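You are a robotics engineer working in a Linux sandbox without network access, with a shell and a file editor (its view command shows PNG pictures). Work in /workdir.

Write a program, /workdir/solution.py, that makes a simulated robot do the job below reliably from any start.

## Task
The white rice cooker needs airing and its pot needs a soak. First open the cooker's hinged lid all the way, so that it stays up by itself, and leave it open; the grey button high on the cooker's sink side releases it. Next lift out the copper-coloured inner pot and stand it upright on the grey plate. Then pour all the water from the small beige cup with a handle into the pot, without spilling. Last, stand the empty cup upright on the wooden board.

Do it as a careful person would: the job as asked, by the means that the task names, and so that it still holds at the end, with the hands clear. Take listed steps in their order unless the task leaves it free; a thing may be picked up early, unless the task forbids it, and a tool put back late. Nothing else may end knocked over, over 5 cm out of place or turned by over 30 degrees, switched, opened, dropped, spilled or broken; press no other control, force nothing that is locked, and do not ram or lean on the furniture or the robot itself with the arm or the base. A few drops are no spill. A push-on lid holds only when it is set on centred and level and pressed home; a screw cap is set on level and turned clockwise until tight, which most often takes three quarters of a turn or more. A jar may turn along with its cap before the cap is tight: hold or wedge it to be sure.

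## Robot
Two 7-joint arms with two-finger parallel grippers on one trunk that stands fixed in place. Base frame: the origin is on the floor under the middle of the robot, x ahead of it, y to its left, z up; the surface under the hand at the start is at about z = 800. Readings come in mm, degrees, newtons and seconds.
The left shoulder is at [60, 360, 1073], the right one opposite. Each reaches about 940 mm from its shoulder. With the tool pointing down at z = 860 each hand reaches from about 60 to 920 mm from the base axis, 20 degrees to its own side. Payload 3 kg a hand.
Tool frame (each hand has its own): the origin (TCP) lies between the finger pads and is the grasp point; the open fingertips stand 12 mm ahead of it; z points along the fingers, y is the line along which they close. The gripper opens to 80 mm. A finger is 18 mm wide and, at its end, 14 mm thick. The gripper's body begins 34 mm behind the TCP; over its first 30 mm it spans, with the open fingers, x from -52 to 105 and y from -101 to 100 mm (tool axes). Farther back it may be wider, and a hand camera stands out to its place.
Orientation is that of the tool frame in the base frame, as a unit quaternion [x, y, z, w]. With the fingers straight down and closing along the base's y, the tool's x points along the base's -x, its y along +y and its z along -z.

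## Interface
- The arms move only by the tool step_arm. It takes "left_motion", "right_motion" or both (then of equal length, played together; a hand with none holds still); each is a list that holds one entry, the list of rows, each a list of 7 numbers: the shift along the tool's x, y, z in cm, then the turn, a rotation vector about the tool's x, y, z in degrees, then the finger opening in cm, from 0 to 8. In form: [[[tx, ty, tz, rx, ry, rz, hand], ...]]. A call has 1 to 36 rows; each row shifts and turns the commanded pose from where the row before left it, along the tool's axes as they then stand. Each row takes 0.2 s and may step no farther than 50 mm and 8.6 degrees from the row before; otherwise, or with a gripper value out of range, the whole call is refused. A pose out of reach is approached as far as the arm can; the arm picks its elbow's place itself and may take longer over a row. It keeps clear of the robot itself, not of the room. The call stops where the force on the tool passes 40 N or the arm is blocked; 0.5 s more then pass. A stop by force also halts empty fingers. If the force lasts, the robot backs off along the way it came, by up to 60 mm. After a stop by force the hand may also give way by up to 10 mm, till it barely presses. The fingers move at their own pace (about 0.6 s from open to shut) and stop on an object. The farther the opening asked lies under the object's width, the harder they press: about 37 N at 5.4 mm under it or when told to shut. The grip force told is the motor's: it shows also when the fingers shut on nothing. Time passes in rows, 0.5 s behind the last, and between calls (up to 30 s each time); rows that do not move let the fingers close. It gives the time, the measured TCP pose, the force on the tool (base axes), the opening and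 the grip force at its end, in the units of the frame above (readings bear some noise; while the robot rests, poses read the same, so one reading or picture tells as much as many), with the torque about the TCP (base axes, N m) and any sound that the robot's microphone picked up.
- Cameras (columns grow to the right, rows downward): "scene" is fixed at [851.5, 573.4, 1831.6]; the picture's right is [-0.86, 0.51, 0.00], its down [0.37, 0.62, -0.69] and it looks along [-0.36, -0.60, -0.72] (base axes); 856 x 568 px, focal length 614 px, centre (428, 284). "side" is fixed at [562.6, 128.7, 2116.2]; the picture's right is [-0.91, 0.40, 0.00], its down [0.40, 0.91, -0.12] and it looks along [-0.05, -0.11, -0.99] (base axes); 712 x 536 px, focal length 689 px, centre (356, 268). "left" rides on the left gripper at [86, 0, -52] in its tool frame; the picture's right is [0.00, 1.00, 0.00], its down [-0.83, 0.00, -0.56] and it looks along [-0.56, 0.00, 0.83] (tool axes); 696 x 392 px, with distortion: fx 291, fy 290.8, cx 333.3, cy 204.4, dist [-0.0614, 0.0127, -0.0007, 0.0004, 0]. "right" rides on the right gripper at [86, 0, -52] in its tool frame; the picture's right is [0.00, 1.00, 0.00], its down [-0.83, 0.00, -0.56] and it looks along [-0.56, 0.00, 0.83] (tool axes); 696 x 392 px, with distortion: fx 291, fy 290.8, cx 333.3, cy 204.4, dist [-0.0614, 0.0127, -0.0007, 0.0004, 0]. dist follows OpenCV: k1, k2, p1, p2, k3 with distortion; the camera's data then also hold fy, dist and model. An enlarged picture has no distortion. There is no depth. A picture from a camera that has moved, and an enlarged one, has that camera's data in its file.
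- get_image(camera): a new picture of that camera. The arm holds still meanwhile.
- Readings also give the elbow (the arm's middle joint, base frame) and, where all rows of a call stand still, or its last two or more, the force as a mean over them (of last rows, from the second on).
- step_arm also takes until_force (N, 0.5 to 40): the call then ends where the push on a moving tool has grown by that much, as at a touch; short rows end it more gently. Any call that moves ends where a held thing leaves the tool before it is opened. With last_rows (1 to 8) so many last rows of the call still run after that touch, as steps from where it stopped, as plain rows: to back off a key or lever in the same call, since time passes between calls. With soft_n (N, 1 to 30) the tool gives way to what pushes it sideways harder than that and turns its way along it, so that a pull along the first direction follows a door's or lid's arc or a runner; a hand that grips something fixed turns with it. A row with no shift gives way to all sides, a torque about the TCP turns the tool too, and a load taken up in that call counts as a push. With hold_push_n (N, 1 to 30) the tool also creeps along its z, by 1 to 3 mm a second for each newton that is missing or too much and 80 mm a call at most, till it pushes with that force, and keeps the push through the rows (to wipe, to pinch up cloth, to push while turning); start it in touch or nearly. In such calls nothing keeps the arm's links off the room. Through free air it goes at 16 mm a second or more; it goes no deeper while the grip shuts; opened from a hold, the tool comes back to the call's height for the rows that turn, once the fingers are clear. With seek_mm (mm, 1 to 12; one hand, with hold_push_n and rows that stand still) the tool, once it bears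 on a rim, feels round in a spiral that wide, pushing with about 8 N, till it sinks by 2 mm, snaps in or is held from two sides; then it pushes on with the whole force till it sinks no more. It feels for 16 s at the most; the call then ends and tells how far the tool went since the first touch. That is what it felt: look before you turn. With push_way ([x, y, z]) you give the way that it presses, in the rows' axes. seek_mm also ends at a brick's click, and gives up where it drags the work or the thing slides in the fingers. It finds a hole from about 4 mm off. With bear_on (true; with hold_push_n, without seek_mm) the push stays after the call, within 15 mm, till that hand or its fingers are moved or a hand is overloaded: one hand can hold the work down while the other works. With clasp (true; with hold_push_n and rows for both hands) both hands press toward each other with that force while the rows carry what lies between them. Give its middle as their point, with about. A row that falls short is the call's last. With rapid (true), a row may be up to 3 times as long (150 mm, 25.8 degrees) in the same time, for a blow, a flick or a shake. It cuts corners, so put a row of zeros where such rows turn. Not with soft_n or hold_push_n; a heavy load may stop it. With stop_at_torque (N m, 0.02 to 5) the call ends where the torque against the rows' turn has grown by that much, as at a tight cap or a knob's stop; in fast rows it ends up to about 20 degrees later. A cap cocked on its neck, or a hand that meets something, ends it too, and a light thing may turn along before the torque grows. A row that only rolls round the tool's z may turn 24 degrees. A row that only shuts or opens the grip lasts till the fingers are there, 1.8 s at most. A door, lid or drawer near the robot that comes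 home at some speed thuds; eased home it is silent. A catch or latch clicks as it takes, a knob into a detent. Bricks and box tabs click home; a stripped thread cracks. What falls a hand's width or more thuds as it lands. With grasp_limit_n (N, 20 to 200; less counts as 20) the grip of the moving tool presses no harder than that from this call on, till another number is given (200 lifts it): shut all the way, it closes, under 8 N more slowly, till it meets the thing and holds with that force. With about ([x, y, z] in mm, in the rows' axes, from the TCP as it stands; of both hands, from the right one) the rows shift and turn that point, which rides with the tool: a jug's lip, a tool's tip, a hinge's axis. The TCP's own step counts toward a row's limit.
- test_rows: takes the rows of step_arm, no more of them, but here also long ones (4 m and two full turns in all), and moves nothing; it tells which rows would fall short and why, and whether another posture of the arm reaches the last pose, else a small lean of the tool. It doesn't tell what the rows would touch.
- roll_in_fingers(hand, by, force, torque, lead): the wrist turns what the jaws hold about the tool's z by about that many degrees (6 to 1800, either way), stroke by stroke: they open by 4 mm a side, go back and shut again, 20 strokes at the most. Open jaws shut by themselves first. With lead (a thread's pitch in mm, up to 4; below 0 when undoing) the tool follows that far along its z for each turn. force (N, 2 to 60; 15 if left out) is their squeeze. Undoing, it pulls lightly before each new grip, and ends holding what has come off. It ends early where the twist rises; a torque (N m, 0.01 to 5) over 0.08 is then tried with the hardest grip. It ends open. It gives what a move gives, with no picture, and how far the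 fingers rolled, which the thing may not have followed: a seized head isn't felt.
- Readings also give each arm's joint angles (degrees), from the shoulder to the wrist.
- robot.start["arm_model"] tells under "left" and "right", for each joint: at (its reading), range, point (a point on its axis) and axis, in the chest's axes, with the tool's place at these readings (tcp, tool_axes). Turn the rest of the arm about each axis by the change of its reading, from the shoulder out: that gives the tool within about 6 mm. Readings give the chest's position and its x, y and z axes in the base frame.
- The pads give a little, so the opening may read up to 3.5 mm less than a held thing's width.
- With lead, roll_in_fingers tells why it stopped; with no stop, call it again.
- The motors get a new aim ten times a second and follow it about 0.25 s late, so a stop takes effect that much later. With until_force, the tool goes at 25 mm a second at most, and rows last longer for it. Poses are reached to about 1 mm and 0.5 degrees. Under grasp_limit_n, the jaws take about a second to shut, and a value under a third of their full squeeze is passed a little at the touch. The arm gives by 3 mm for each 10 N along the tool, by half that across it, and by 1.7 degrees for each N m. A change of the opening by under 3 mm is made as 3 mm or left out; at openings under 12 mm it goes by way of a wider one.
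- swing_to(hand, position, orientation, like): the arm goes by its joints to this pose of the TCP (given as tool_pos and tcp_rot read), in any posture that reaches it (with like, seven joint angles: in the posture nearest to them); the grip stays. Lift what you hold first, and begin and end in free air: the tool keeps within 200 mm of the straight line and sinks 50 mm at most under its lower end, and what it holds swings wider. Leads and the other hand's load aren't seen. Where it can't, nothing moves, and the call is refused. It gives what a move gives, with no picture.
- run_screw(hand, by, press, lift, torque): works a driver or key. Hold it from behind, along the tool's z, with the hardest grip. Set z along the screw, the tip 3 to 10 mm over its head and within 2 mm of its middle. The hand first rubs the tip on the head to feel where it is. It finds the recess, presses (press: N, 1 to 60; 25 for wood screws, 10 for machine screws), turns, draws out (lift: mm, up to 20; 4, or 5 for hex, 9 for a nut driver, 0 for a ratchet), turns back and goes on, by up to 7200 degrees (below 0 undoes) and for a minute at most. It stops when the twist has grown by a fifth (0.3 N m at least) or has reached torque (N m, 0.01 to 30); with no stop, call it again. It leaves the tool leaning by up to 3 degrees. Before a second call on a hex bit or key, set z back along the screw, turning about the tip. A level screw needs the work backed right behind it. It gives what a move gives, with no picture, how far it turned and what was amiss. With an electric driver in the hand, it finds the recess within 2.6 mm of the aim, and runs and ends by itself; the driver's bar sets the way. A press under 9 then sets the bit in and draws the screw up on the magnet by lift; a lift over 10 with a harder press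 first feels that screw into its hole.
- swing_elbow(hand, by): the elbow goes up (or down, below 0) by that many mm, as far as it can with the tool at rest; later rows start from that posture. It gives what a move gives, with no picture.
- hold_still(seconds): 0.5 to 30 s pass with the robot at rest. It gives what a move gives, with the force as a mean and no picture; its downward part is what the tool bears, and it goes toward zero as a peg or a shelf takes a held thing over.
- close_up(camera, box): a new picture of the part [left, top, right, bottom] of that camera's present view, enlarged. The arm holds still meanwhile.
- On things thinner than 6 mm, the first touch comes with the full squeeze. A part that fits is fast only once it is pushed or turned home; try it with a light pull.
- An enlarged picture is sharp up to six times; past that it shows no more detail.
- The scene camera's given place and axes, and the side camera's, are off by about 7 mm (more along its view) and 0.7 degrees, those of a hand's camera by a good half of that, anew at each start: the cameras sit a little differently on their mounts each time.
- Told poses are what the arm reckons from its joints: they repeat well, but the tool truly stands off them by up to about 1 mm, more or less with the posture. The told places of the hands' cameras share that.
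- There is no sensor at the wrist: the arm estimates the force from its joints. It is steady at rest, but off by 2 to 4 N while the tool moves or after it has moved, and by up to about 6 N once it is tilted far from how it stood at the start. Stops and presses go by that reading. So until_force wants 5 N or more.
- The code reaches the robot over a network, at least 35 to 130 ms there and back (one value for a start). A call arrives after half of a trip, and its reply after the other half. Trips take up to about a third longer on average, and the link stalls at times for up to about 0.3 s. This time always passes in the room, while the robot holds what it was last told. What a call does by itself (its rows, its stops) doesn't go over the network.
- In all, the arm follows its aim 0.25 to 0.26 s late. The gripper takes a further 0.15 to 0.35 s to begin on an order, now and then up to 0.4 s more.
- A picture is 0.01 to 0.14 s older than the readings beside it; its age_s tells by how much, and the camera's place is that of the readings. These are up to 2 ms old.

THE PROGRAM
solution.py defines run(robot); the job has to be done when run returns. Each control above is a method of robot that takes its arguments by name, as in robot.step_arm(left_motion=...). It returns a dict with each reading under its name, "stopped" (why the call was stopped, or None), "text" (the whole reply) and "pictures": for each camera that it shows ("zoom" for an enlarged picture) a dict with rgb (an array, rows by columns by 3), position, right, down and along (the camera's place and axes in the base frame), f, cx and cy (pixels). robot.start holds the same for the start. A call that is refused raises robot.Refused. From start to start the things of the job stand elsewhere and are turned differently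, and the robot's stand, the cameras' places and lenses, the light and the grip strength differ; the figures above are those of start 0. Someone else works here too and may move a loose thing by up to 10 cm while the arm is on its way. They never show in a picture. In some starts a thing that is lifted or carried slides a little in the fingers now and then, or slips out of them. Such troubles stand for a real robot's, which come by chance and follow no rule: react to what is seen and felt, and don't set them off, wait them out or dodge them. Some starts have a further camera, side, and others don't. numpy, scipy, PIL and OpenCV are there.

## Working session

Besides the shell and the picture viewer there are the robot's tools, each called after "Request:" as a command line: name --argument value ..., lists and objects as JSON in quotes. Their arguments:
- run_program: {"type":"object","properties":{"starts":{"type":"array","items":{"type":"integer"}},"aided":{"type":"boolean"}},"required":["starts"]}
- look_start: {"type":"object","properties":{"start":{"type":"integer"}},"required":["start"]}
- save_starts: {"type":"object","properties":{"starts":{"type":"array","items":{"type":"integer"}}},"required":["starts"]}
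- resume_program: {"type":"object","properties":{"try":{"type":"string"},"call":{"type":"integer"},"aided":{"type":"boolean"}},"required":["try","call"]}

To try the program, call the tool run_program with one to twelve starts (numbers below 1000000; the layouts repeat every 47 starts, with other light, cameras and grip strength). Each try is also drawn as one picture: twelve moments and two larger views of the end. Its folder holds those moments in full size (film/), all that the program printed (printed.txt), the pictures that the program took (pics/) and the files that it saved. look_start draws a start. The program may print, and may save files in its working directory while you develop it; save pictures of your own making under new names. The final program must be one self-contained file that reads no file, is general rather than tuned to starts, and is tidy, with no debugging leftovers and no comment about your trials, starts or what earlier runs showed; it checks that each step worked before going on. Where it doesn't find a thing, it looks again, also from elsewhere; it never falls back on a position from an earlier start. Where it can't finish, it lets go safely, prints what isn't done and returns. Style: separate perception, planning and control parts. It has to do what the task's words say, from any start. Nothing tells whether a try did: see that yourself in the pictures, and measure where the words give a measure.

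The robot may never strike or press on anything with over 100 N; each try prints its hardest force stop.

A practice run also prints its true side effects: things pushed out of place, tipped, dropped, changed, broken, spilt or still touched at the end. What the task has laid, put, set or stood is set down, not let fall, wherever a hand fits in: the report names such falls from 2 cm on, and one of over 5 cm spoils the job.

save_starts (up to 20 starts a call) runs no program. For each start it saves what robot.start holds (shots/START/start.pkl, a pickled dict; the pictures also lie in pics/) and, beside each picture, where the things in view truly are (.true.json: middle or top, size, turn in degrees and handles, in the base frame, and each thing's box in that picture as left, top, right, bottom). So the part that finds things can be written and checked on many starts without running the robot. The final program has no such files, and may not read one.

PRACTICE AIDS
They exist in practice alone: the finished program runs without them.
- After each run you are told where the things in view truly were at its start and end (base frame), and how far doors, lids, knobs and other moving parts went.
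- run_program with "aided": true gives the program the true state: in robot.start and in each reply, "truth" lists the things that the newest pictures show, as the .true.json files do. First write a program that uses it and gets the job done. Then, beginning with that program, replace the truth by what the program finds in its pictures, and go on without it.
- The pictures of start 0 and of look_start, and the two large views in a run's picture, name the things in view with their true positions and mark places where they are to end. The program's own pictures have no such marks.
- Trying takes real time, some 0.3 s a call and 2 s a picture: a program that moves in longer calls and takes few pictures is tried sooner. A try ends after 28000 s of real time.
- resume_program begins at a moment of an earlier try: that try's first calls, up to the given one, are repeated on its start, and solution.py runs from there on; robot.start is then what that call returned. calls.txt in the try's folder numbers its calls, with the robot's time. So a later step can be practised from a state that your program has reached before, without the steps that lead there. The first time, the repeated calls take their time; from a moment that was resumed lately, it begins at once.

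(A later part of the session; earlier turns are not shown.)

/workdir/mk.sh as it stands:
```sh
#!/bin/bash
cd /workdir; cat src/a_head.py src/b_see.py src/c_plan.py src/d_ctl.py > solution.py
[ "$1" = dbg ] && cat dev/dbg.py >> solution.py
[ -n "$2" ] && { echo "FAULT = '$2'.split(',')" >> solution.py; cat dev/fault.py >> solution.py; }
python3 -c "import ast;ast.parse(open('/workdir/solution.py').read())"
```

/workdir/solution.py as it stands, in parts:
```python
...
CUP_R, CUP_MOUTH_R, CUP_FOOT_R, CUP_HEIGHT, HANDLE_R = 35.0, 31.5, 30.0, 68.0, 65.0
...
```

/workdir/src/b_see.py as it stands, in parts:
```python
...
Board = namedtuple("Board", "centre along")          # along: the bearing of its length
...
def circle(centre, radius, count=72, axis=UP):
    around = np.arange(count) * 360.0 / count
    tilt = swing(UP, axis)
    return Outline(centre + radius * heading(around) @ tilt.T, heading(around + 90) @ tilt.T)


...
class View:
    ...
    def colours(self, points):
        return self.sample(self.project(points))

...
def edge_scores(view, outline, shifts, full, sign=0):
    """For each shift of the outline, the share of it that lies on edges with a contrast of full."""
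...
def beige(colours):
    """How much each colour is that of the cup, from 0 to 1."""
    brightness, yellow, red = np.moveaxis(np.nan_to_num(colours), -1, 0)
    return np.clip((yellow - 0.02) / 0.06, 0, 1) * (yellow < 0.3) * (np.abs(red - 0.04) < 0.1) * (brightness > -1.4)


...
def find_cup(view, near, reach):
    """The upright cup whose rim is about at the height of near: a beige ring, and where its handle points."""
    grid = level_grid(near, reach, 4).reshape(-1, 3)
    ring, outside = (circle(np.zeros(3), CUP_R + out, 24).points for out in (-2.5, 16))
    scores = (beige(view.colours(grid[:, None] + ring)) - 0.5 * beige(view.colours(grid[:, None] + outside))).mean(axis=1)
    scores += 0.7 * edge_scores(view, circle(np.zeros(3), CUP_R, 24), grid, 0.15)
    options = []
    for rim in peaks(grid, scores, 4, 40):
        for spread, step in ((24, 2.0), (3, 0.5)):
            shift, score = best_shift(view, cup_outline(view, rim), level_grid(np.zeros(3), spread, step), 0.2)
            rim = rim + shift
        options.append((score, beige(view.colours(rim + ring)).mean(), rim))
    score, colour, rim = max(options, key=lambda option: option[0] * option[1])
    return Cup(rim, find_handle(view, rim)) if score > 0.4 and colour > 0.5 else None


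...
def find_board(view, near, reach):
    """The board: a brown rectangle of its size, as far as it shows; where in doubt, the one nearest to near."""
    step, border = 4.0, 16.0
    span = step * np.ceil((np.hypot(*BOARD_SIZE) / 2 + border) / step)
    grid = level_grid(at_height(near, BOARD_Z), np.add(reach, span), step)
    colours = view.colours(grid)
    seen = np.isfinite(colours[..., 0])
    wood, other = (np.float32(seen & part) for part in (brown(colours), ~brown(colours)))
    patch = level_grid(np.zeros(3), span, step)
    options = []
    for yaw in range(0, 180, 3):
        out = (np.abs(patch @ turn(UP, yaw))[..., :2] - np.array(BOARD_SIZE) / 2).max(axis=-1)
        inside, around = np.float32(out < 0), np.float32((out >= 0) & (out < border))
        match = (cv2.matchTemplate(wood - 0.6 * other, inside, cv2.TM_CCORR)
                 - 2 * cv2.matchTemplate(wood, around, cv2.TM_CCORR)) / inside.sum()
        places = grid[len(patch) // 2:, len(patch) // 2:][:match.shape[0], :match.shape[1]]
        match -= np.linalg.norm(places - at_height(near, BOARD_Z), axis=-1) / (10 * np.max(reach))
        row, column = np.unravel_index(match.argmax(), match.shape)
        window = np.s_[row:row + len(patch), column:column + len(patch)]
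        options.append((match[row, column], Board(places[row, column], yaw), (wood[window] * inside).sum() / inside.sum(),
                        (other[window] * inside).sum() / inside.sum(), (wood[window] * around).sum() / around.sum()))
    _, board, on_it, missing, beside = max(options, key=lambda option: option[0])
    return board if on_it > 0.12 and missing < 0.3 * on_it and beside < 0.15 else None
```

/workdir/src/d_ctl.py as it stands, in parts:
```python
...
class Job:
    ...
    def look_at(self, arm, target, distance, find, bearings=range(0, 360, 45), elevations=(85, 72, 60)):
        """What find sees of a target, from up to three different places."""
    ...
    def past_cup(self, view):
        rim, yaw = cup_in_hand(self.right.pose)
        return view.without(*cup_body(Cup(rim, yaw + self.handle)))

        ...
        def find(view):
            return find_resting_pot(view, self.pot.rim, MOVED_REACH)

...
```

```bash
cd /workdir && sed -n 1,300p src/d_ctl.py
```

```text
# ======================================================================================
# Control
# ======================================================================================
Pace = namedtuple("Pace", "mm degrees eased")        # mean step of a row
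FREE, NEAR = Pace(42, 7.5, False), Pace(16, 4, False)
LOADED, GENTLE = Pace(15, 4.5, True), Pace(5, 2.5, True)
FEELING, CREEPING = Pace(5, 2, False), Pace(1.5, 1, False)
TIPPING, RIGHTING = Pace(8, 3.2, False), Pace(16, 6, False)
MAX_ROWS = 36


def rows_between(poses, opening):
    rows = []
    for a, b in zip(poses, poses[1:]):
        spin = np.degrees(Rotation.from_matrix(a.R.T @ b.R).as_rotvec())
        rows.append([float(v) for v in (*(a.R.T @ (b.p - a.p) / 10), *spin, opening / 10)])
    return rows


def paced(poses, pace):
    """A path as runs of poses, one run for a call and one step of it for a row."""
    steps = [max(gap / pace.mm, angle / pace.degrees, 1e-3) for gap, angle in map(pose_gap, poses, poses[1:])]
    run = np.concatenate([[0], np.cumsum(steps)])
    places, rotations = stacked(poses)
    blend = Slerp(run, Rotation.from_matrix(rotations))
    calls = int(np.ceil(run[-1] / MAX_ROWS))
    t = np.linspace(0, 1, max(int(np.ceil(run[-1] / calls)), 4 if pace.eased else 1) + 1)
    if pace.eased:
        t = (1 - np.cos(np.pi * t)) / 2
    for call in range(calls):
        at = np.minimum((call + t) / calls, 1) * run[-1]
        yield list(map(Pose, np.column_stack([np.interp(at, run, axis) for axis in places.T]), blend(at).as_matrix()))


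Hold = namedtuple("Hold", "name least_width most_width")
RIM_PINCH, FLANGE_PINCH, WALL_GRIP = Hold("pot", 7, 16), Hold("pot", 1.5, 11), Hold("pot", 0.8, 6)
CUP_GRIP = Hold("cup", 56, 72)


class Arm:
    """One arm with its gripper and camera."""

    def __init__(self, robot, side, readings):
        self.robot, self.side, self.readings = robot, side, readings
        self.model = ArmModel(robot.start, side)
        self.opening = self.loose_opening = min(self.width, 80.0)
        self.held = self.lens = self.other = None

    @property
    def pose(self):
        return Pose(np.array(self.readings[self.side + "_tool_pos"], float),
                    Rotation.from_quat(self.readings[self.side + "_tcp_rot"]).as_matrix())

    @property
    def joints(self):
        return np.radians(self.readings[self.side + "_joint angles"])

    @property
    def width(self):
        return self.readings[self.side + "_gripper_width"]

    def heard(self, sound):
        return any(sound in line for line in self.readings["text"].splitlines() if "heard" in line)

    def _step(self, rows, **options):
        self.readings.update(self.robot.step_arm(**{self.side + "_motion": [rows]}, **options))
        stopped = self.readings["stopped"]
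        for arm in (self, self.other):
            arm.check_hold(stopped or "")
        return stopped

    def check_hold(self, stopped):
        lost = f"({self.side} hand)" in stopped and "left the tool" in stopped
        if self.held and (lost or self.width < self.held.least_width):
            name = self.held.name
            self.release()
            raise Trouble(f"the {name} slipped out of the {self.side} hand")

    def _play(self, poses, pace, **options):
        for run in paced([self.pose, *poses], pace):
            stopped = self._step(rows_between(run, self.opening), **options)
            if stopped:
                return stopped
        return None

    def reaches(self, poses):
        rows = rows_between([self.pose, *poses], self.opening)
        return "every row is in reach" in self.robot.test_rows(**{self.side + "_motion": [rows]})["text"]

    def first_reachable(self, options, path=lambda option: option):
        for option in options[:12]:
            if self.reaches(path(option)):
                return option
        raise NoWay(f"the {self.side} arm has no way to where it is needed")

    def follow(self, poses, pace):
        stopped = self._play(poses, pace)
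        gap, angle = pose_gap(self.pose, poses[-1])
        if stopped or gap > 12 or angle > 5:
            raise Trouble(f"the {self.side} hand did not get where it was sent ({stopped or 'out of reach'})")

    def swing(self, pose, posture):
        self.readings.update(self.robot.swing_to(hand=self.side, position=pose.p.tolist(), like=posture,
                                                 orientation=Rotation.from_matrix(pose.R).as_quat().tolist()))

    def move(self, pose, pace=NEAR):
        self.follow([pose], pace)

    def shift(self, by, pace=NEAR):
        self.move(shifted(self.pose, by), pace)

    def feel(self, pose, pace=CREEPING, force=6):
        """Go toward a pose; tell whether a touch ended the move."""
        return bool(self._play([pose], pace, until_force=force))

    def wait(self, seconds):
        self._step([[0, 0, 0, 0, 0, 0, self.opening / 10]] * round(seconds / 0.2))

    def set_fingers(self, opening):
        self.held = None
        if opening != self.opening:
            self.opening = opening
            self.wait(0.4)

    def grasp(self, hold):
        self.loose_opening = self.opening
        self.set_fingers(0)
        if not hold.least_width <= self.width <= hold.most_width:
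            self.release()
            raise Trouble(f"the {self.side} hand has no proper hold of the {hold.name}")
        self.held = hold

    def release(self):
        self.set_fingers(self.loose_opening)

    def set_down(self, depth, pace=CREEPING):
        """Lower what is held, by depth at most, till it rests; then let go and rise."""
        if not self.feel(shifted(self.pose, -depth * UP), pace):
            raise Trouble(f"the {self.held.name} met nothing to stand on")
        self.release()
        self.shift(70 * UP, FEELING)

    def picture(self):
        return self.robot.get_image(camera=self.side)["pictures"][self.side]

    def look(self):
        return View(self.picture(), self.lens)


def seen(found, what):
    if found is None:
        raise Trouble(f"{what} is not to be seen")
    return found


POT_HOVER, CUP_HOVER = 70.0, 85.0       # of the empty hand, before it takes the thing
CUP_LAST_WAY = 40.0             # down to where the cup is to stand: gone by feel
NEAR_ENOUGH = 25.0              # how far a carried thing may hang off its place, or the cup stand off it
POT_CENTRED = 18.0              # how far the pot may stand off the plate's middle
MAX_FAILURES = 5                # of one step


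class Job:
    """The steps of the job, and what is known about the things."""

    def __init__(self, robot):
        self.robot = robot
        readings = dict(robot.start)
        self.arms = self.left, self.right = Arm(robot, "left", readings), Arm(robot, "right", readings)
        self.left.other, self.right.other = self.right, self.left
        self.cooker = self.plate = self.pot = self.cup = self.board = None
        self.handle = None          # of the held cup: its bearing from the hand's yaw
        self.pot_in_cooker = True
        self.lid_open = self.pot_on_plate = self.poured = self.cup_on_board = self.reviewed = False

    # ---- the order of the steps ------------------------------------------------------
    def next_step(self):
        if not self.lid_open:
            return self.open_lid if self.cooker else self.survey
        if self.pot_in_cooker:
            return self.lift_pot
        if not self.pot_on_plate:
            return self.stand_pot if self.left.held else self.take_pot
        if self.right.held:
            return self.stand_cup if self.poured else self.pour
        if not (self.poured and self.cup_on_board):
            return self.take_cup
        return None if self.reviewed else self.review

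    def undone(self):
        parts = ((self.lid_open, "opening the lid"), (self.pot_on_plate, "standing the pot on the plate"),
                 (self.poured, "pouring the water into the pot"), (self.cup_on_board, "standing the cup on the board"))
        return [words for done, words in parts if not done]

    def work(self):
        """Do step after step, taking up again what goes wrong, and end with both hands clear."""
        failures = Counter()
        while (step := self.next_step()) and failures[step] < MAX_FAILURES:
            if not self.attempt(step):
                failures[step] += 1
                for arm in sorted(self.arms, key=lambda arm: bool(arm.held)):
                    if self.pot_in_cooker or not arm.held:
                        self.attempt(self.withdraw, arm)
        for arm in self.arms:
            self.attempt(self.withdraw, arm)
            if not arm.held:
                self.attempt(self.park, arm)

    def attempt(self, action, *arguments):
        try:
            action(*arguments)
        except (Trouble, self.robot.Refused) as trouble:
            print(f"Trouble: {trouble}.")
            return False
        return True

    def withdraw(self, arm):
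        """Set down what a hand holds, and take the hand out from among the things."""
        if arm.held is CUP_GRIP:
            self.put_cup_back()
        elif arm.held and arm.feel(shifted(arm.pose, -350 * UP), FEELING):
            arm.release()
        for _ in range(2):
            hand = arm.pose.p + HAND_POINTS @ arm.pose.R.T
            if not arm.held and self.planner(arm).room.clearance(hand).min() < 30:
                arm.feel(shifted(arm.pose, -60 * arm.pose.R[:, 2]), FEELING, force=12)

    # ---- moving and looking ----------------------------------------------------------
    def planner(self, arm, handled=None):
        """A planner that keeps the arm off everything known but the thing that it is to handle."""
        pot, cup = (None if thing is handled else thing for thing in (self.pot, self.cup))
        room = furnished_room(self.cooker, self.plate, pot, cup, arm_balls(arm.other.model, arm.other.joints))
        return Planner(arm.model, arm.joints, arm.pose, room)

    def travel(self, arm, goal, then=()):
        gap, angle = pose_gap(arm.pose, goal)
        if gap > 4 or angle > 2:
            routes = self.planner(arm).routes(goal, then)
            arm.follow(arm.first_reachable(routes, lambda route: [*route, *then]), FREE)

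    def park(self, arm):
        self.travel(arm, survey_pose(arm.side))

    def look_at(self, arm, target, distance, find, bearings=range(0, 360, 45), elevations=(85, 72, 60)):
        """What find sees of a target, from up to three different places."""
        tried = []
        for pose in self.planner(arm).looks(target, distance, bearings, elevations):
            if len(tried) < 3 and all(np.linalg.norm(pose.p - other) > 0.3 * distance for other in tried):
                tried.append(pose.p)
                with suppress(NoWay):
                    self.travel(arm, pose)
                    found = find(arm.look())
                    if found is not None:
                        return found
        return None

    def search(self, find, height, *arms):
        """Look for a thing all over the counter from above; failing that, over its parts from nearer by."""
        middle, reach = work_area(self.cooker)

        def anywhere(view):
            return find(view, at_height(middle, height), reach)

        for arm in arms:
            self.park(arm)
            found = anywhere(arm.look())
            if found is not None:
                return found
        for y in (0, -300, 300):
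            found = self.look_at(arms[0], middle + [0, y, 0], 450, anywhere)
            if found is not None:
                return found
        return None

    def survey(self):
        """Calibrate the hand cameras and find the cooker."""
        for arm in self.arms:
            picture = arm.picture()
            arm.lens = arm.lens or calibrate(View(picture), arm.width)
            self.cooker = self.cooker or find_cooker(View(picture, arm.lens))
        for arm in self.arms:
            if arm.lens is None:
                self.park(arm)
                arm.lens = calibrate(arm.look(), arm.width)
        self.cooker = self.cooker or self.look_at(self.left, COOKER_REGION, 520, find_cooker, (150, 170, 190), (50, 40))
        seen(self.cooker, "the cooker")

    # ---- the lid ---------------------------------------------------------------------
    def open_lid(self):
        """Press the button, unless that is done, and see that the lid has sprung up all the way."""
        if not self.cooker.open:
            self.press_button()
        self.watch()
        angle = find_lid_angle(self.right.look(), self.cooker)
        self.lid_open = angle is not None and angle > LID_OPEN - 5
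        self.cooker = self.cooker._replace(open=self.lid_open)
        if not self.lid_open:
            raise Trouble("the lid does not stand fully open")

    def press_button(self):
```

```bash
cd /workdir && sed -n 300,586p src/d_ctl.py
```

```text
    def press_button(self):
        left = self.left
        left.set_fingers(0)
        self.travel(left, front_view_pose(self.cooker))
        for gap in (45, 8):
            cooker = self.find_button()
            if cooker is None:
                self.park(left)
            self.cooker = cooker
            left.move(button_pose(seen(cooker, "the cooker's button"), gap))
        for depth, force in ((BUTTON_TRAVEL + 1, 9), (BUTTON_TRAVEL + 4, 11), (BUTTON_TRAVEL + 7, 13)):
            left.feel(button_pose(self.cooker, -depth), force=force)
            if left.heard("click"):
                break
        left.follow([button_pose(self.cooker, 50), front_view_pose(self.cooker)], NEAR)

    def find_button(self):
        """The cooker, placed by its front; if that shows neither from here nor from beside, None."""
        for aside in (0, -60, 60):
            if aside:
                self.travel(self.left, front_view_pose(self.cooker, aside))
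            cooker = find_front(self.left.look(), self.cooker)
            if cooker:
                return cooker
        return None

    def watch(self):
        right, goal = self.right, watch_pose(self.cooker)
        if pose_gap(right.pose, goal)[1] > 25:
            self.park(right)
            right.swing(shifted(goal, HELPING_START), HELPING_POSTURE)
        right.move(goal, FREE)

    # ---- the pot ---------------------------------------------------------------------
    def lift_pot(self):
        """Take the pot by its wall and lift it clear of the cooker.

        In the cooker only the edge of its flange can be pinched. So the left hand raises the pot by
        that, and the right hand holds it for a moment while the left takes a firm grip lower down.
        """
        left, right = self.arms
        left_side, right_side = handover_sides(self.cooker)
        left.set_fingers(30)
        right.set_fingers(26)
        self.pot = None
        self.watch()
        self.travel(left, rim_pose(seated_pot(self.cooker), left_side, RIM_PINCH_R, 120))
        self.pot = find_seated_pot(left.look(), self.cooker, MOVED_REACH)
        if self.pot is None:
            self.pot_in_cooker = False
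            raise Trouble("the pot is not to be seen in the cooker")
        self.cooker = self.cooker._replace(centre=at_height(self.pot.rim, DECK_Z))
        left.follow([rim_pose(self.pot, left_side, RIM_PINCH_R, height) for height in (60, 20)], NEAR)
        left.feel(rim_pose(self.pot, left_side, RIM_PINCH_R, 1))
        left.grasp(RIM_PINCH)
        pinch = self.pot.rim + RIM_PINCH_R * heading(left_side) + POT_RAISE * UP
        self.move_pot([shifted(left.pose, POT_RAISE * UP)], GENTLE)
        self.pot = seen(find_held_pot(right.look(), self.pot, pinch), "the raised pot")

        before, astride = helping_poses(self.cooker, self.pot)
        right.move(before)
        right.feel(astride, FEELING)
        right.grasp(FLANGE_PINCH)
        left.release()
        left.feel(Pose(at_height(left.pose.p - 6 * heading(left_side), DECK_Z + FINGERTIP + 4), left.pose.R), FEELING)
        left.grasp(WALL_GRIP)
        right.release()
        right.follow([shifted(right.pose, 40 * heading(right_side)), watch_pose(self.cooker)], NEAR)

        self.pot = Pot(left.pose.p + POT_GRIP_DEPTH * UP - 89 * heading(left_side), UP)
        self.pot = seen(self.find_gripped_pot(right.look()), "the pot in the hand")
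        self.steer_pot(at_height(self.cooker.centre, self.pot.rim[2] + 5))
        self.steer_pot(at_height(self.cooker.centre, DECK_Z + POT_HEIGHT + 40))
        self.pot_in_cooker = False

    def take_pot(self):
        """Pick up the pot from wherever on the counter it stands."""
        left = self.left
        left.set_fingers(44)
        self.right.set_fingers(80)
        self.park(self.right)
        self.pot = self.search(find_loose_pot, STANDING_RIM_Z, left, self.right)
        if self.pot is None:
            self.pot_in_cooker = True
            raise Trouble("the pot is not to be seen on the counter")
        near = self.pot.rim
        self.pot = seen(self.look_at(left, near, 330, lambda view: find_loose_pot(view, near, MOVED_REACH)), "the pot")
        side = plan_pot_grasps(self.planner(left, self.pot), self.pot, POT_HOVER)[0]
        self.travel(left, rim_pose(self.pot, side, POT_GRIP_R, POT_HOVER))
        left.move(rim_pose(self.pot, side, POT_GRIP_R, 35))
        if left.feel(rim_pose(self.pot, side, POT_GRIP_R, -POT_GRIP_DEPTH), FEELING):
            left.shift(6 * UP)
        left.grasp(WALL_GRIP)
        self.steer_pot(at_height(self.pot.rim, POT_CARRY_Z))

    def find_gripped_pot(self, view):
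        return find_held_pot(view, self.pot, self.left.pose.p + POT_GRIP_DEPTH * UP)

    def steer_pot(self, rim):
        """Bring the held pot upright, with its rim's middle at that place."""
        upright = turned(self.left.pose, self.pot.rim, swing(self.pot.axis, UP))
        self.move_pot([shifted(upright, rim - self.pot.rim)], GENTLE)

    def move_pot(self, poses, pace):
        before = self.left.pose
        try:
            self.left.follow(poses, pace)
        finally:
            spin = self.left.pose.R @ before.R.T
            self.pot = Pot(self.left.pose.p + spin @ (self.pot.rim - before.p), spin @ self.pot.axis)

    def look_at_plate(self, find_pot):
        """The pot and the plate under it, seen from the side."""
        return self.look_at(self.right, self.plate + 70 * UP, 430,
                            lambda view: find_pot_and_plate(view, find_pot(view), self.plate),
                            range(-130, -50, 15), (33, 40))

    def stand_pot(self):
        left, right = self.arms
        right.set_fingers(80)
        if self.plate is None:
            self.plate = seen(self.search(lambda view, *where: find_plate(view.without(*pot_body(self.pot)), *where),
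                                          PLATE_Z, right), "the plate")
            middle, reach = work_area(self.cooker)
            self.cup = self.cup or find_cup(right.look(), middle + CUP_HEIGHT * UP, reach)
        for _ in range(3):
            if level_distance(self.pot.rim, self.plate) > NEAR_ENOUGH:
                paths = plan_pot_carry(self.planner(left, self.pot), self.pot, self.cooker, self.plate)
                self.move_pot(left.first_reachable(paths), LOADED)
            found, self.plate = self.look_at_plate(self.find_gripped_pot), None
            self.pot, self.plate = seen(found, "the plate under the pot")
            if level_distance(self.pot.rim, self.plate) <= NEAR_ENOUGH:
                break
        else:
            raise Trouble("the pot does not come over the plate")
        self.steer_pot(at_height(self.plate, STANDING_RIM_Z + 16))
        left.set_down(36)
        self.pot = Pot(at_height(self.plate, STANDING_RIM_Z), UP)
        self.park(left)
        self.check_pot()

    def check_pot(self):
        self.pot_on_plate = False
        found = self.look_at_plate(lambda view: find_resting_pot(view, self.pot.rim, MOVED_REACH))
        pot, self.plate = seen(found, "the pot on the plate")
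        self.pot = find_resting_pot(self.left.look(), pot.rim, 40) or pot       # more exact from above
        if level_distance(self.pot.rim, self.plate) > POT_CENTRED:
            raise Trouble("the pot stands off the plate's middle")
        self.pot_on_plate = True

    # ---- the cup ---------------------------------------------------------------------
    def take_cup(self):
        right = self.right
        right.set_fingers(80)
        self.cup_on_board = False
        self.board = seen(self.board or self.search(find_board, BOARD_Z, right), "the board")
        near = seen(self.cup or self.search(find_cup, COUNTER_Z + CUP_HEIGHT, right, self.left), "the cup").rim

        def with_handle(view):
            cup = find_cup_on_something(view, near, MOVED_REACH)
            return cup if cup and cup.handle is not None else None

        self.cup = self.look_at(right, near, 260, with_handle)
        cup = seen(self.cup, "the cup")
        yaws = plan_cup_grasps(self.planner(right, cup), cup, CUP_HOVER)
        self.travel(right, cup_pose(cup.rim + CUP_HOVER * UP, yaws[0]), [cup_pose(cup.rim, yaws[0])])
        yaw = yaws[0]
        close = find_cup(right.look(), cup.rim, 12)
        if close is None or level_distance(close.rim, cup.rim) > 8:
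            raise Trouble("the cup has moved")
        right.move(cup_pose(close.rim + 40 * UP, yaw))
        if right.feel(cup_pose(close.rim, yaw), FEELING):
            raise Trouble("the fingers met the cup")
        right.grasp(CUP_GRIP)
        self.handle = cup.handle - yaw
        right.shift(30 * UP, GENTLE)
        self.check_grip(right.look())

    def check_grip(self, view):
        """Put the cup back, to be taken anew, if it has slid in the fingers."""
        if has_slid(view, *cup_in_hand(self.right.pose)):
            self.put_cup_back()
            raise Trouble("the cup slid in the fingers")

    def put_cup_back(self):
        if level_distance(cup_in_hand(self.right.pose)[0], self.cup.rim) > 10:
            self.carry_cup(self.cup.rim)
        self.right.set_down(cup_in_hand(self.right.pose)[0][2] - self.cup.rim[2] + 15)

    def past_cup(self, view):
        rim, yaw = cup_in_hand(self.right.pose)
        return view.without(*cup_body(Cup(rim, yaw + self.handle)))

    def find_pot_under_cup(self):
        def find(view):
            return find_resting_pot(view, self.pot.rim, MOVED_REACH)

        view = self.right.look()
        self.check_grip(view)
        pot = find(self.past_cup(view)) or self.look_at(self.left, self.pot.rim, 400, find, range(60, 150, 20), (40, 50))
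        self.park(self.left)
        return pot

    def pour(self):
        right = self.right
        for _ in range(3):
            pours = plan_pours(self.planner(right, self.cup), self.pot, self.handle)
            pour = right.first_reachable(pours, lambda option: option.carry + option.tipping)
            right.follow(pour.carry, LOADED)
            expected = self.pot.rim
            self.pot = seen(self.find_pot_under_cup(), "the pot")
            if level_distance(self.pot.rim, expected) < NEAR_ENOUGH:
                break
        else:
            raise Trouble("the cup does not come over the pot")
        poses = tipping(self.pot, pour.offset, pour.yaw, pour.toward, self.handle)
        right.move(poses[0], GENTLE)
        try:
            right.follow(poses[1:], TIPPING)
            right.wait(2.0)
            self.poured = True
        finally:
            if right.held:
                reached = np.argmin([pose_gap(right.pose, pose)[1] for pose in poses])
                right.follow(poses[reached::-1], RIGHTING)

    def carry_cup(self, rim):
        """Bring the held cup to hang a little above where its rim is to be."""
        right = self.right
        right.follow(right.first_reachable(plan_cup_carry(self.planner(right, self.cup), self.pot, rim)), LOADED)
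        above = cup_pose(rim + CUP_LAST_WAY * UP, cup_in_hand(right.pose)[1])
        if pose_gap(right.pose, above)[0] > 10:
            right.move(above, LOADED)

    def find_board_under_cup(self, spot):
        """The board, as either hand sees it; failing that, the cup is put back to leave the view free."""
        board = (find_board(self.past_cup(self.right.look()), spot, MOVED_REACH)
                 or find_board(self.left.look(), spot, MOVED_REACH))
        if board is None:
            self.board = None
            self.put_cup_back()
        return seen(board, "the board")

    def stand_cup(self):
        right, spot = self.right, self.board.centre
        for _ in range(3):
            self.carry_cup(spot + CUP_HEIGHT * UP)
            self.board = self.find_board_under_cup(spot)
            if level_distance(spot_on_board(self.board, spot), spot) < NEAR_ENOUGH:
                break
            spot = self.board.centre
        else:
            raise Trouble("the cup does not come over the board")
        rim = spot_on_board(self.board, spot) + CUP_HEIGHT * UP
        right.move(cup_pose(rim + CUP_LAST_WAY * UP, cup_in_hand(right.pose)[1]), GENTLE)
        right.set_down(CUP_LAST_WAY + 12)
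        self.cup = Cup(rim, None)
        self.check_cup()

    def check_cup(self):
        def cup_board_and_water(view):
            cup = find_cup_on_something(view, self.cup.rim, MOVED_REACH)
            board = cup and find_board(view.without(*cup_body(cup)), cup.rim, MOVED_REACH + 60)
            return board and (cup, board, holds_water(view, cup))

        found = self.look_at(self.right, self.cup.rim, 260, cup_board_and_water)
        self.cup, self.board, water = seen(found, "the cup on the board")
        self.poured = not water
        self.cup_on_board = level_distance(self.cup.rim, spot_on_board(self.board, self.cup.rim)) < NEAR_ENOUGH
        if water or not self.cup_on_board:
            raise Trouble("water is left in the cup" if water else "the cup stands off the board's middle")

    def review(self):
        """See that the pot still stands where it was put."""
        self.park(self.right)
        self.park(self.left)
        pot = find_resting_pot(self.left.look(), self.pot.rim, MOVED_REACH)
        if pot is None or level_distance(pot.rim, self.plate) > POT_CENTRED:
            self.check_pot()
        self.reviewed = True


def run(robot):
    job = Job(robot)
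    job.work()
    undone = job.undone()
    print(f"Not done: {', '.join(undone)}." if undone else "Done.")
```

```bash
cd /workdir && python3 - <<'E'
import re
p='src/b_see.py'; s=open(p).read()
a="""    scores = (beige(view.colours(grid[:, None] + ring)) - 0.5 * beige(view.colours(grid[:, None] + outside))).mean(axis=1)
    scores += 0.7 * edge_scores(view, circle(np.zeros(3), CUP_R, 24), grid, 0.15)
"""
b="""    on_ring, beside = (beige(view.colours(grid[:, None] + points)).mean(axis=1) for points in (ring, outside))
    scores = on_ring - 0.5 * beside + 0.7 * edge_scores(view, circle(np.zeros(3), CUP_R, 24), grid, 0.15)
"""
assert a in s; s=s.replace(a,b)
a="""        options.append((match[row, column], Board(places[row, column], yaw), (wood[window] * inside).sum() / inside.sum(),
                        (other[window] * inside).sum() / inside.sum(), (wood[window] * around).sum() / around.sum()))
"""
b="""        shares = [np.average(colour[window], weights=part)
                  for colour, part in ((wood, inside), (other, inside), (wood, around))]
        options.append((match[row, column], Board(places[row, column], yaw), *shares))
"""
assert a in s; s=s.replace(a,b)
open(p,'w').write(s)
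p='src/d_ctl.py'; s=open(p).read()
a="""        pot = find(self.past_cup(view)) or self.look_at(self.left, self.pot.rim, 400, find, range(60, 150, 20), (40, 50))
"""
b="""        pot = find(self.past_cup(view))
        pot = pot or self.look_at(self.left, self.pot.rim, 400, find, range(60, 150, 20), (40, 50))
"""
assert a in s; s=s.replace(a,b)
open(p,'w').write(s)
E
./mk.sh; awk 'length>120{print FILENAME":"FNR": "$0}' solution.py; grep -n -B3 -A1 '^# =====' solution.py | grep -n -v '^--' | head -70; python3 -c "import solution"; tail -c 200 solution.py
```

```text
1:11-from scipy.optimize import least_squares
2:12-from scipy.spatial.transform import Rotation, Slerp
3:13-
4:14:# ======================================================================================
5:15-# Sizes of the things and of the hand
6:16:# ======================================================================================
7:17-COUNTER_Z = 800.0
9:46-    """An arm cannot get to where it is needed; it has not moved."""
10:47-
11:48-
12:49:# ======================================================================================
13:50-# Geometry
14:51:# ======================================================================================
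15:52-Pose = namedtuple("Pose", "p R")
17:123-    return (np.linalg.norm(eye + along[:, None] * line - balls[:, :3], axis=1) - balls[:, 3]).min()
18:124-
19:125-
20:126:# ======================================================================================
21:127-# Perception
22:128:# ======================================================================================
23:129-Outline = namedtuple("Outline", "points tangents")
25:619-    _, board, on_it, missing, beside = max(options, key=lambda option: option[0])
26:620-    return board if on_it > 0.12 and missing < 0.3 * on_it and beside < 0.15 else None
27:621-
28:622:# ======================================================================================
29:623-# Planning
30:624:# ======================================================================================
31:625-class ArmModel:
33:997-             for yaw in range(0, 360, 15) for path in planner.carries(start, stations, yaw)]
34:998-    return [path[:-1] for path in ranked(paths, planner.path_costs(paths, margin=30))]
35:999-
36:1000:# ======================================================================================
37:1001-# Control
38:1002:# ======================================================================================
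39:1003-Pace = namedtuple("Pace", "mm degrees eased")        # mean step of a row
      self.check_pot()
        self.reviewed = True


def run(robot):
    job = Job(robot)
    job.work()
    undone = job.undone()
    print(f"Not done: {', '.join(undone)}." if undone else "Done.")
```

```bash
cd /workdir && for f in src/b_see.py src/c_plan.py; do echo >> $f; done; ./mk.sh; grep -n -B3 '^# Planning\|^# Control' solution.py; cp solution.py dev/solution_v_final1.py
```

```text
621-
622-
623-# ======================================================================================
624:# Planning
--
1000-
1001-
1002-# ======================================================================================
1003:# Control
```

Request:
run_program --starts '[94,97,101,105]' --aided false

```text
start 94: the program ran to its end; ended at 195 s after 99 calls; force stops 0; side effects: none; picture: runs/031_start94/film.png
truly, at the start (base frame, mm): rice cooker lid middle [817.0, 60.0, 1016.0], turned to 1.5 degrees (shut 0.0, open 86.0); side plate middle [388.0, 228.0, 810.0], turned -68.0 degrees; cup middle [355.0, 8.0, 834.0], turned 60.0 degrees; wooden board middle [557.0, -347.0, 806.0], turned 113.0 degrees
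truly, at the end (base frame, mm): rice cooker lid middle [839.0, -79.0, 1121.0], turned to 86.0 degrees (shut 0.0, open 86.0); inner pot middle [387.0, 225.0, 871.0], turned 117.0 degrees; side plate middle [388.0, 228.0, 810.0], turned -69.0 degrees; cup middle [552.0, -334.0, 846.0], turned 109.0 degrees; wooden board middle [557.0, -347.0, 806.0], turned 113.0 degrees
truly, parts that move: rice cooker lid turns from 0 (shut) to 86 (open) degrees: 1.5 at the start, 1.5 to 86 on the way, 86 at the end; lid release button slides from 0 (shut) to 5 (open) mm: -0 at the start, -0 to 4.7 on the way, -0 at the end; cook lever slides from 0 (shut) to 14 (open) mm: -0 at the start, -0 to -0 on the way, -0 at the end; tap knob turns from 0 (shut) to 180 (open) degrees: 0 at the start, 0 to 0 on the way, 0 at the end; soap pump slides from 0 (shut) to 16 (open) mm: -0 at the start, -0 to -0 on the way, -0 at the end; right soap box clip turns from 0 (shut) to 90 (open) degrees: 60 at the start, 60 to 60 on the way, 60 at the end; stove knob turns from 0 (shut) to 160 (open) degrees: 0 at the start, 0 to 0 on the way, 0 at the end
Done.

start 97: the program ran to its end; ended at 193 s after 101 calls; force stops 1, the hardest at 40 N; side effects: none; picture: runs/031_start97/film.png
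truly, at the start (base frame, mm): rice cooker lid middle [717.0, 110.0, 1016.0], turned to 1.5 degrees (shut 0.0, open 86.0); side plate middle [296.0, 279.0, 810.0], turned -103.0 degrees; cup middle [341.0, 87.0, 834.0], turned 157.0 degrees; wooden board middle [447.0, -287.0, 806.0], turned -83.0 degrees; rice paddle middle [776.0, -232.0, 1054.0], turned 90.0 degrees
truly, at the end (base frame, mm): rice cooker lid middle [739.0, -29.0, 1121.0], turned to 86.0 degrees (shut 0.0, open 86.0); inner pot middle [296.0, 279.0, 870.0], turned 117.0 degrees; side plate middle [296.0, 279.0, 810.0], turned -103.0 degrees; cup middle [438.0, -296.0, 846.0], turned -149.0 degrees; wooden board middle [447.0, -287.0, 806.0], turned -83.0 degrees; rice paddle middle [776.0, -232.0, 1054.0], turned 90.0 degrees; lid release button middle [695.0, 249.0, 963.0], slid to -0.0 (shut 0.0, open 5.0)
truly, parts that move: rice cooker lid turns from 0 (shut) to 86 (open) degrees: 1.5 at the start, 1.5 to 86 on the way, 86 at the end; lid release button slides from 0 (shut) to 5 (open) mm: -0 at the start, -0 to 2.1 on the way, -0 at the end; cook lever slides from 0 (shut) to 14 (open) mm: -0 at the start, -0 to -0 on the way, -0 at the end; tap knob turns from 0 (shut) to 180 (open) degrees: 0 at the start, 0 to 0 on the way, 0 at the end; soap pump slides from 0 (shut) to 16 (open) mm: -0 at the start, -0 to -0 on the way, -0 at the end; stove knob turns from 0 (shut) to 160 (open) degrees: 0 at the start, 0 to 0 on the way, 0 at the end
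Done.

start 101: the program ran to its end; ended at 203 s after 97 calls; force stops 0; side effects: none; picture: runs/031_start101/film.png
truly, at the start (base frame, mm): rice cooker lid middle [767.0, 110.0, 1016.0], turned to 1.5 degrees (shut 0.0, open 86.0); side plate middle [350.0, 369.0, 810.0], turned 168.0 degrees; cup middle [379.0, -147.0, 834.0], turned -176.0 degrees; wooden board middle [467.0, -357.0, 809.0], turned -49.0 degrees
truly, at the end (base frame, mm): rice cooker lid middle [789.0, -29.0, 1121.0], turned to 86.0 degrees (shut 0.0, open 86.0); inner pot middle [350.0, 369.0, 870.0], turned 132.0 degrees; side plate middle [350.0, 368.0, 810.0], turned 168.0 degrees; cup middle [455.0, -362.0, 849.0], turned -168.0 degrees; wooden board middle [467.0, -357.0, 809.0], turned -49.0 degrees
truly, parts that move: rice cooker lid turns from 0 (shut) to 86 (open) degrees: 1.5 at the start, 1.5 to 86 on the way, 86 at the end; lid release button slides from 0 (shut) to 5 (open) mm: -0 at the start, -0 to 4.2 on the way, -0 at the end; cook lever slides from 0 (shut) to 14 (open) mm: -0 at the start, -0 to -0 on the way, -0 at the end; tap knob turns from 0 (shut) to 180 (open) degrees: 0 at the start, 0 to 0 on the way, 0 at the end; soap pump slides from 0 (shut) to 16 (open) mm: -0 at the start, -0 to -0 on the way, -0 at the end; right soap box clip turns from 0 (shut) to 90 (open) degrees: 60 at the start, 60 to 60 on the way, 60 at the end; stove knob turns from 0 (shut) to 160 (open) degrees: 0 at the start, 0 to 0 on the way, 0 at the end; pot sensor slides from 0 (shut) to 5 (open) mm: -0 at the start, -0 to -0 on the way, -0 at the end
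Done.

start 105: the program ran to its end; ended at 246 s after 128 calls; force stops 0; side effects: none; picture: runs/031_start105/film.png
truly, at the start (base frame, mm): rice cooker lid middle [817.0, 110.0, 1016.0], turned to 1.5 degrees (shut 0.0, open 86.0); side plate middle [370.0, 92.0, 810.0], turned 114.0 degrees; cup middle [349.0, -175.0, 834.0], turned -52.0 degrees; wooden board middle [598.0, -416.0, 809.0], turned 2.0 degrees
truly, at the end (base frame, mm): rice cooker lid middle [839.0, -28.0, 1121.0], turned to 86.0 degrees (shut 0.0, open 86.0); inner pot middle [374.0, 95.0, 871.0], turned -33.0 degrees; side plate middle [370.0, 92.0, 810.0], turned 114.0 degrees; cup middle [609.0, -409.0, 849.0], turned 48.0 degrees; wooden board middle [599.0, -415.0, 809.0], turned 2.0 degrees
truly, parts that move: rice cooker lid turns from 0 (shut) to 86 (open) degrees: 1.5 at the start, 1.5 to 86 on the way, 86 at the end; lid release button slides from 0 (shut) to 5 (open) mm: -0 at the start, -0 to 4.8 on the way, -0 at the end; cook lever slides from 0 (shut) to 14 (open) mm: -0 at the start, -0 to -0 on the way, -0 at the end; tap knob turns from 0 (shut) to 180 (open) degrees: 0 at the start, 0 to 0 on the way, 0 at the end; soap pump slides from 0 (shut) to 16 (open) mm: -0 at the start, -0 to -0 on the way, -0 at the end; right soap box clip turns from 0 (shut) to 90 (open) degrees: 60 at the start, 60 to 60 on the way, 60 at the end; stove knob turns from 0 (shut) to 160 (open) degrees: 0 at the start, 0 to 0 on the way, 0 at the end
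Trouble: the pot slipped out of the left hand.
Trouble: the left hand has no proper hold of the pot.
Done.
```

```bash
cd /workdir && cat runs/031_start97/calls.txt | cut -c1-260 | head -110; cat runs/031_start97/printed.txt; ls runs/031_start97 runs/031_start97/pics
```

```text
1 0.1 s get_image
2 0.7 s get_image
3 2.9 s step_arm
4 3.0 s test_rows
5 6.9 s step_arm
6 6.9 s get_image
7 9.3 s step_arm
8 9.4 s get_image
9 10.8 s step_arm
10 13.6 s step_arm
11 16.4 s step_arm
12 16.5 s test_rows
13 18.2 s step_arm
14 22.9 s swing_to
15 24.7 s step_arm
16 24.7 s get_image
17 26.1 s step_arm
18 27.7 s step_arm
19 28.4 s step_arm
20 28.5 s test_rows
21 35.7 s step_arm
22 35.7 s get_image
23 38.0 s step_arm
24 41.1 s step_arm
25 42.4 s step_arm
26 45.2 s step_arm
27 45.2 s get_image
28 47.6 s step_arm
29 49.7 s step_arm
30 51.1 s step_arm
31 52.4 s step_arm
32 54.8 s step_arm
33 56.1 s step_arm
34 57.9 s step_arm
35 60.2 s step_arm
36 60.3 s get_image
37 62.8 s step_arm
38 69.3 s step_arm
39 71.0 s step_arm
40 71.1 s test_rows
41 76.6 s step_arm
42 82.0 s step_arm
43 82.0 s get_image
44 82.5 s get_image
45 83.1 s test_rows
46 88.4 s step_arm
47 93.8 s step_arm
48 93.9 s test_rows
49 96.3 s step_arm
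50 96.3 s get_image
51 100.3 s step_arm
52 104.1 s step_arm
53 105.8 s step_arm
54 109.2 s step_arm
55 109.3 s test_rows
56 112.6 s step_arm
57 112.8 s test_rows
58 113.5 s step_arm
59 113.6 s get_image
60 114.1 s get_image
61 114.2 s test_rows
62 117.3 s step_arm
63 117.4 s get_image
64 117.8 s test_rows
65 120.6 s step_arm
66 120.6 s get_image
67 120.9 s test_rows
68 125.1 s step_arm
69 125.2 s get_image
70 126.4 s step_arm
71 128.5 s step_arm
72 130.4 s step_arm
73 132.1 s step_arm
74 132.1 s get_image
75 132.6 s test_rows
76 137.7 s step_arm
77 137.7 s get_image
78 138.2 s test_rows
79 140.1 s step_arm
80 140.2 s get_image
81 140.4 s test_rows
82 142.4 s step_arm
83 144.5 s step_arm
84 152.1 s step_arm
85 154.6 s step_arm
86 159.1 s step_arm
87 159.2 s test_rows
88 164.4 s step_arm
89 169.5 s step_arm
90 170.9 s step_arm
91 170.9 s get_image
92 172.4 s step_arm
93 178.9 s step_arm
94 180.3 s step_arm
95 183.7 s step_arm
96 183.9 s test_rows
97 187.7 s step_arm
98 187.7 s get_image
99 188.0 s test_rows
100 192.8 s step_arm
101 192.8 s get_image
Done.
runs/031_start97:
calls.txt
film
film.png
pics
printed.txt
solution.py

runs/031_start97/pics:
000_left.json
000_left.png
000_right.json
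000_right.png
000_scene.json
000_scene.png
000_side.json
000_side.png
001_left.json
001_left.png
002_right.json
002_right.png
007_left.json
007_left.png
009_left.json
009_left.png
019_right.json
019_right.png
027_left.json
027_left.png
033_right.json
033_right.png
045_right.json
045_right.png
055_right.json
055_right.png
056_right.json
056_right.png
064_right.json
064_right.png
076_right.json
076_right.png
077_left.json
077_left.png
080_right.json
080_right.png
084_right.json
084_right.png
087_right.json
087_right.png
093_right.json
093_right.png
097_right.json
097_right.png
100_left.json
100_left.png
113_right.json
113_right.png
121_right.json
121_right.png
125_left.json
125_left.png
```

View /workdir/runs/031_start97/film.png

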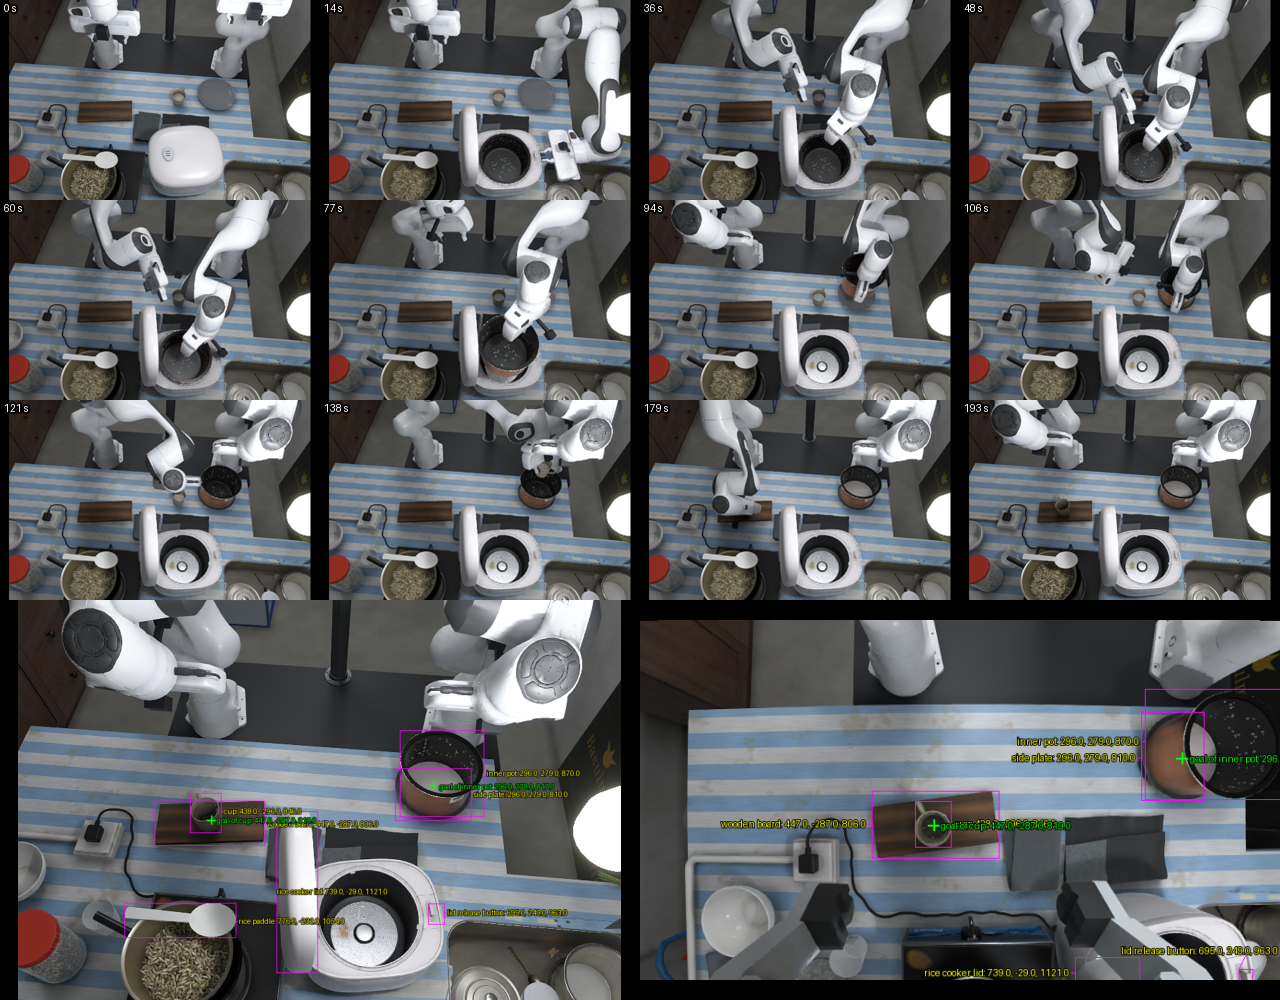

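```bash
cd /workdir && cat dev/dbg.py dev/brief.py; ./mk.sh dbg
```

```text
# ---------------------------------------------------------------- dev only
import pickle as _pk, time as _tm, traceback as _tb
np.set_printoptions(precision=1, suppress=True, linewidth=220)
DBG = []
_log = open('log.txt', 'w', buffering=1)
_print = print
def print(*a):
    _print(*a, file=_log)
    if a and str(a[0]).startswith(('!!', 'Not done', 'Done', 'Trouble')): _print(*a)
_S = {'truth': {}, 'n': 0, 'pic': None, 'depth': 0}
def _fmt(v):
    if isinstance(v, tuple): return '(' + ' '.join(_fmt(x) for x in v) + ')'
    if isinstance(v, np.ndarray): return str(np.round(v, 3).tolist()) if np.abs(v).max() <= 1.001 else str(np.round(v, 1).tolist())
    if isinstance(v, float): return '%.1f' % v
    return str(v)
def _tr(name):
    t = _S['truth'].get(name)
    if not t: return '-'
    c = np.array(t['centre'])
    if name == 'cup': c = c - 15 * heading(t['yaw'])
    return '%s yaw %s tilt %s now %s' % (_fmt(c), t.get('yaw'), t.get('tilt'), t.get('now'))
class _Robot:
    def __init__(s, r): s._r = r; s.start = r.start; s.Refused = r.Refused; s._note(r.start)
    def _note(s, rep):
        for t in rep.get('truth', []) or []: _S['truth'][t['name']] = t
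    def __getattr__(s, k):
        f = getattr(s._r, k)
        def g(**kw):
            rep = f(**kw); s._note(rep)
            if k == 'test_rows' and 'every row' not in rep['text']: print('    TEST', rep['text'][:200].replace('\n', ' '))
            if k in ('step_arm', 'swing_to'):
                side = 'left' if 'left_motion' in kw else 'right'
                heard = [l for l in rep['text'].split('\n') if 'heard' in l]
                print('  %5.1f %s %2d p%s w%.1f F%s q%s %s %s' % (rep['time'], side[0], len(kw.get(side + '_motion', [[]])[0]), np.array(rep[side + '_tool_pos']), rep[side + '_gripper_width'],
                      np.round(rep[side + '_wrist_force']).astype(int), np.round(rep[side + '_joint angles']).astype(int), (rep['stopped'] or '')[:75], heard or ''))
                if rep[side + '_grip_force'] > 10 and rep[side + '_gripper_width'] > .5 and _S['truth']:
                    w = 'cup' if rep[side + '_gripper_width'] > 40 else 'inner pot'; t = _S['truth'].get(w)
                    rel = t and (np.array(t['centre']) - rep[side + '_tool_pos']) @ Rotation.from_quat(rep[side + '_tcp_rot']).as_matrix()
                    print('          held', _tr(w), 'in tool', rel)
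            return rep
        return g
_vi = View.__init__
def _vinit(s, picture, lens=None):
    _vi(s, picture, lens); s.picture = picture; s.lens = lens
View.__init__ = _vinit
def _wrap(name, what):
    f = globals()[name]
    def g(view, *a):
        if _S['depth']: return f(view, *a)
        _S['depth'] += 1; t = _tm.time(); DBG.clear()
        try: r = f(view, *a)
        finally: _S['depth'] -= 1
        _S['n'] += 1
        print('SEE %d %s -> %s | true %s (%.1fs) %s' % (_S['n'], name, _fmt(r) if name != 'calibrate' else (r and r.shift), _tr(what), _tm.time() - t, np.round(np.hstack([np.ravel(x) for x in DBG] or [0]).astype(float), 2).tolist()))
        pl = lambda v: (type(v).__name__, tuple(v)) if hasattr(v, '_fields') else v
        _pk.dump(dict(name=name, picture=view.picture, lens=view.lens and tuple(view.lens), args=[pl(x) for x in a], result=pl(r), blank=np.packbits(np.isnan(view.colour[..., 0])), truth=dict(_S['truth'])), open('see_%02d_%s.pkl' % (_S['n'], name), 'wb'))
        t = _S['truth'].get(what)
        if t:
            c = np.array(t['centre']); got = r[0] if isinstance(r, tuple) else r
            if what == 'cup': c = c - 15 * heading(t['yaw'])
            if name not in ('holds_water', 'find_lid_angle', 'find_cooker', 'find_front', 'calibrate', 'has_slid'):
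                if got is None: print('!! MISSED', _S['n'], name)
                elif level_distance(got, c) > 15: print('!! WRONG', _S['n'], name, _fmt(got - c))
        return r
    globals()[name] = g
for _n, _w in dict(calibrate='', find_cooker='rice cooker lid', find_front='rice cooker lid', find_lid_angle='rice cooker lid', find_resting_pot='inner pot', find_held_pot='inner pot',
                   find_plate='side plate', find_cup='cup', find_board='wooden board', holds_water='cup', find_seated_pot='inner pot', find_loose_pot='inner pot', find_cup_on_something='cup', has_slid='cup').items():
    if _n in globals(): _wrap(_n, _w)
def _wrapm(name):
    f = getattr(Job, name)
    def g(s, *a, **k):
        print('==', name)
        return f(s, *a, **k)
    setattr(Job, name, g)
for _n in [n for n in vars(Job) if not n.startswith('_') and n not in ('planner', 'travel', 'park', 'watch', 'move_pot', 'look_at', 'steer_pot', 'attempt', 'next_step', 'undone', 'work', 'find_gripped_pot', 'past_cup', 'look_at_plate', 'find_button') and callable(getattr(Job, n))]: _wrapm(_n)
_run = run
def run(robot):
    try: _run(_Robot(robot))
    except Trouble: pass
    except Exception: _tb.print_exc(file=__import__('sys').stdout)
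import sys,re
for d in sys.argv[1:]:
    L=open(d+'/log.txt').read().split('\n')
    print('##',d)
    for i,l in enumerate(L):
        if l.startswith(('Trouble','!!','Not done','    TEST')) or 'has_slid' in l or 'passed its limit' in l or 'thud' in l: print('  ',l[:190])
```

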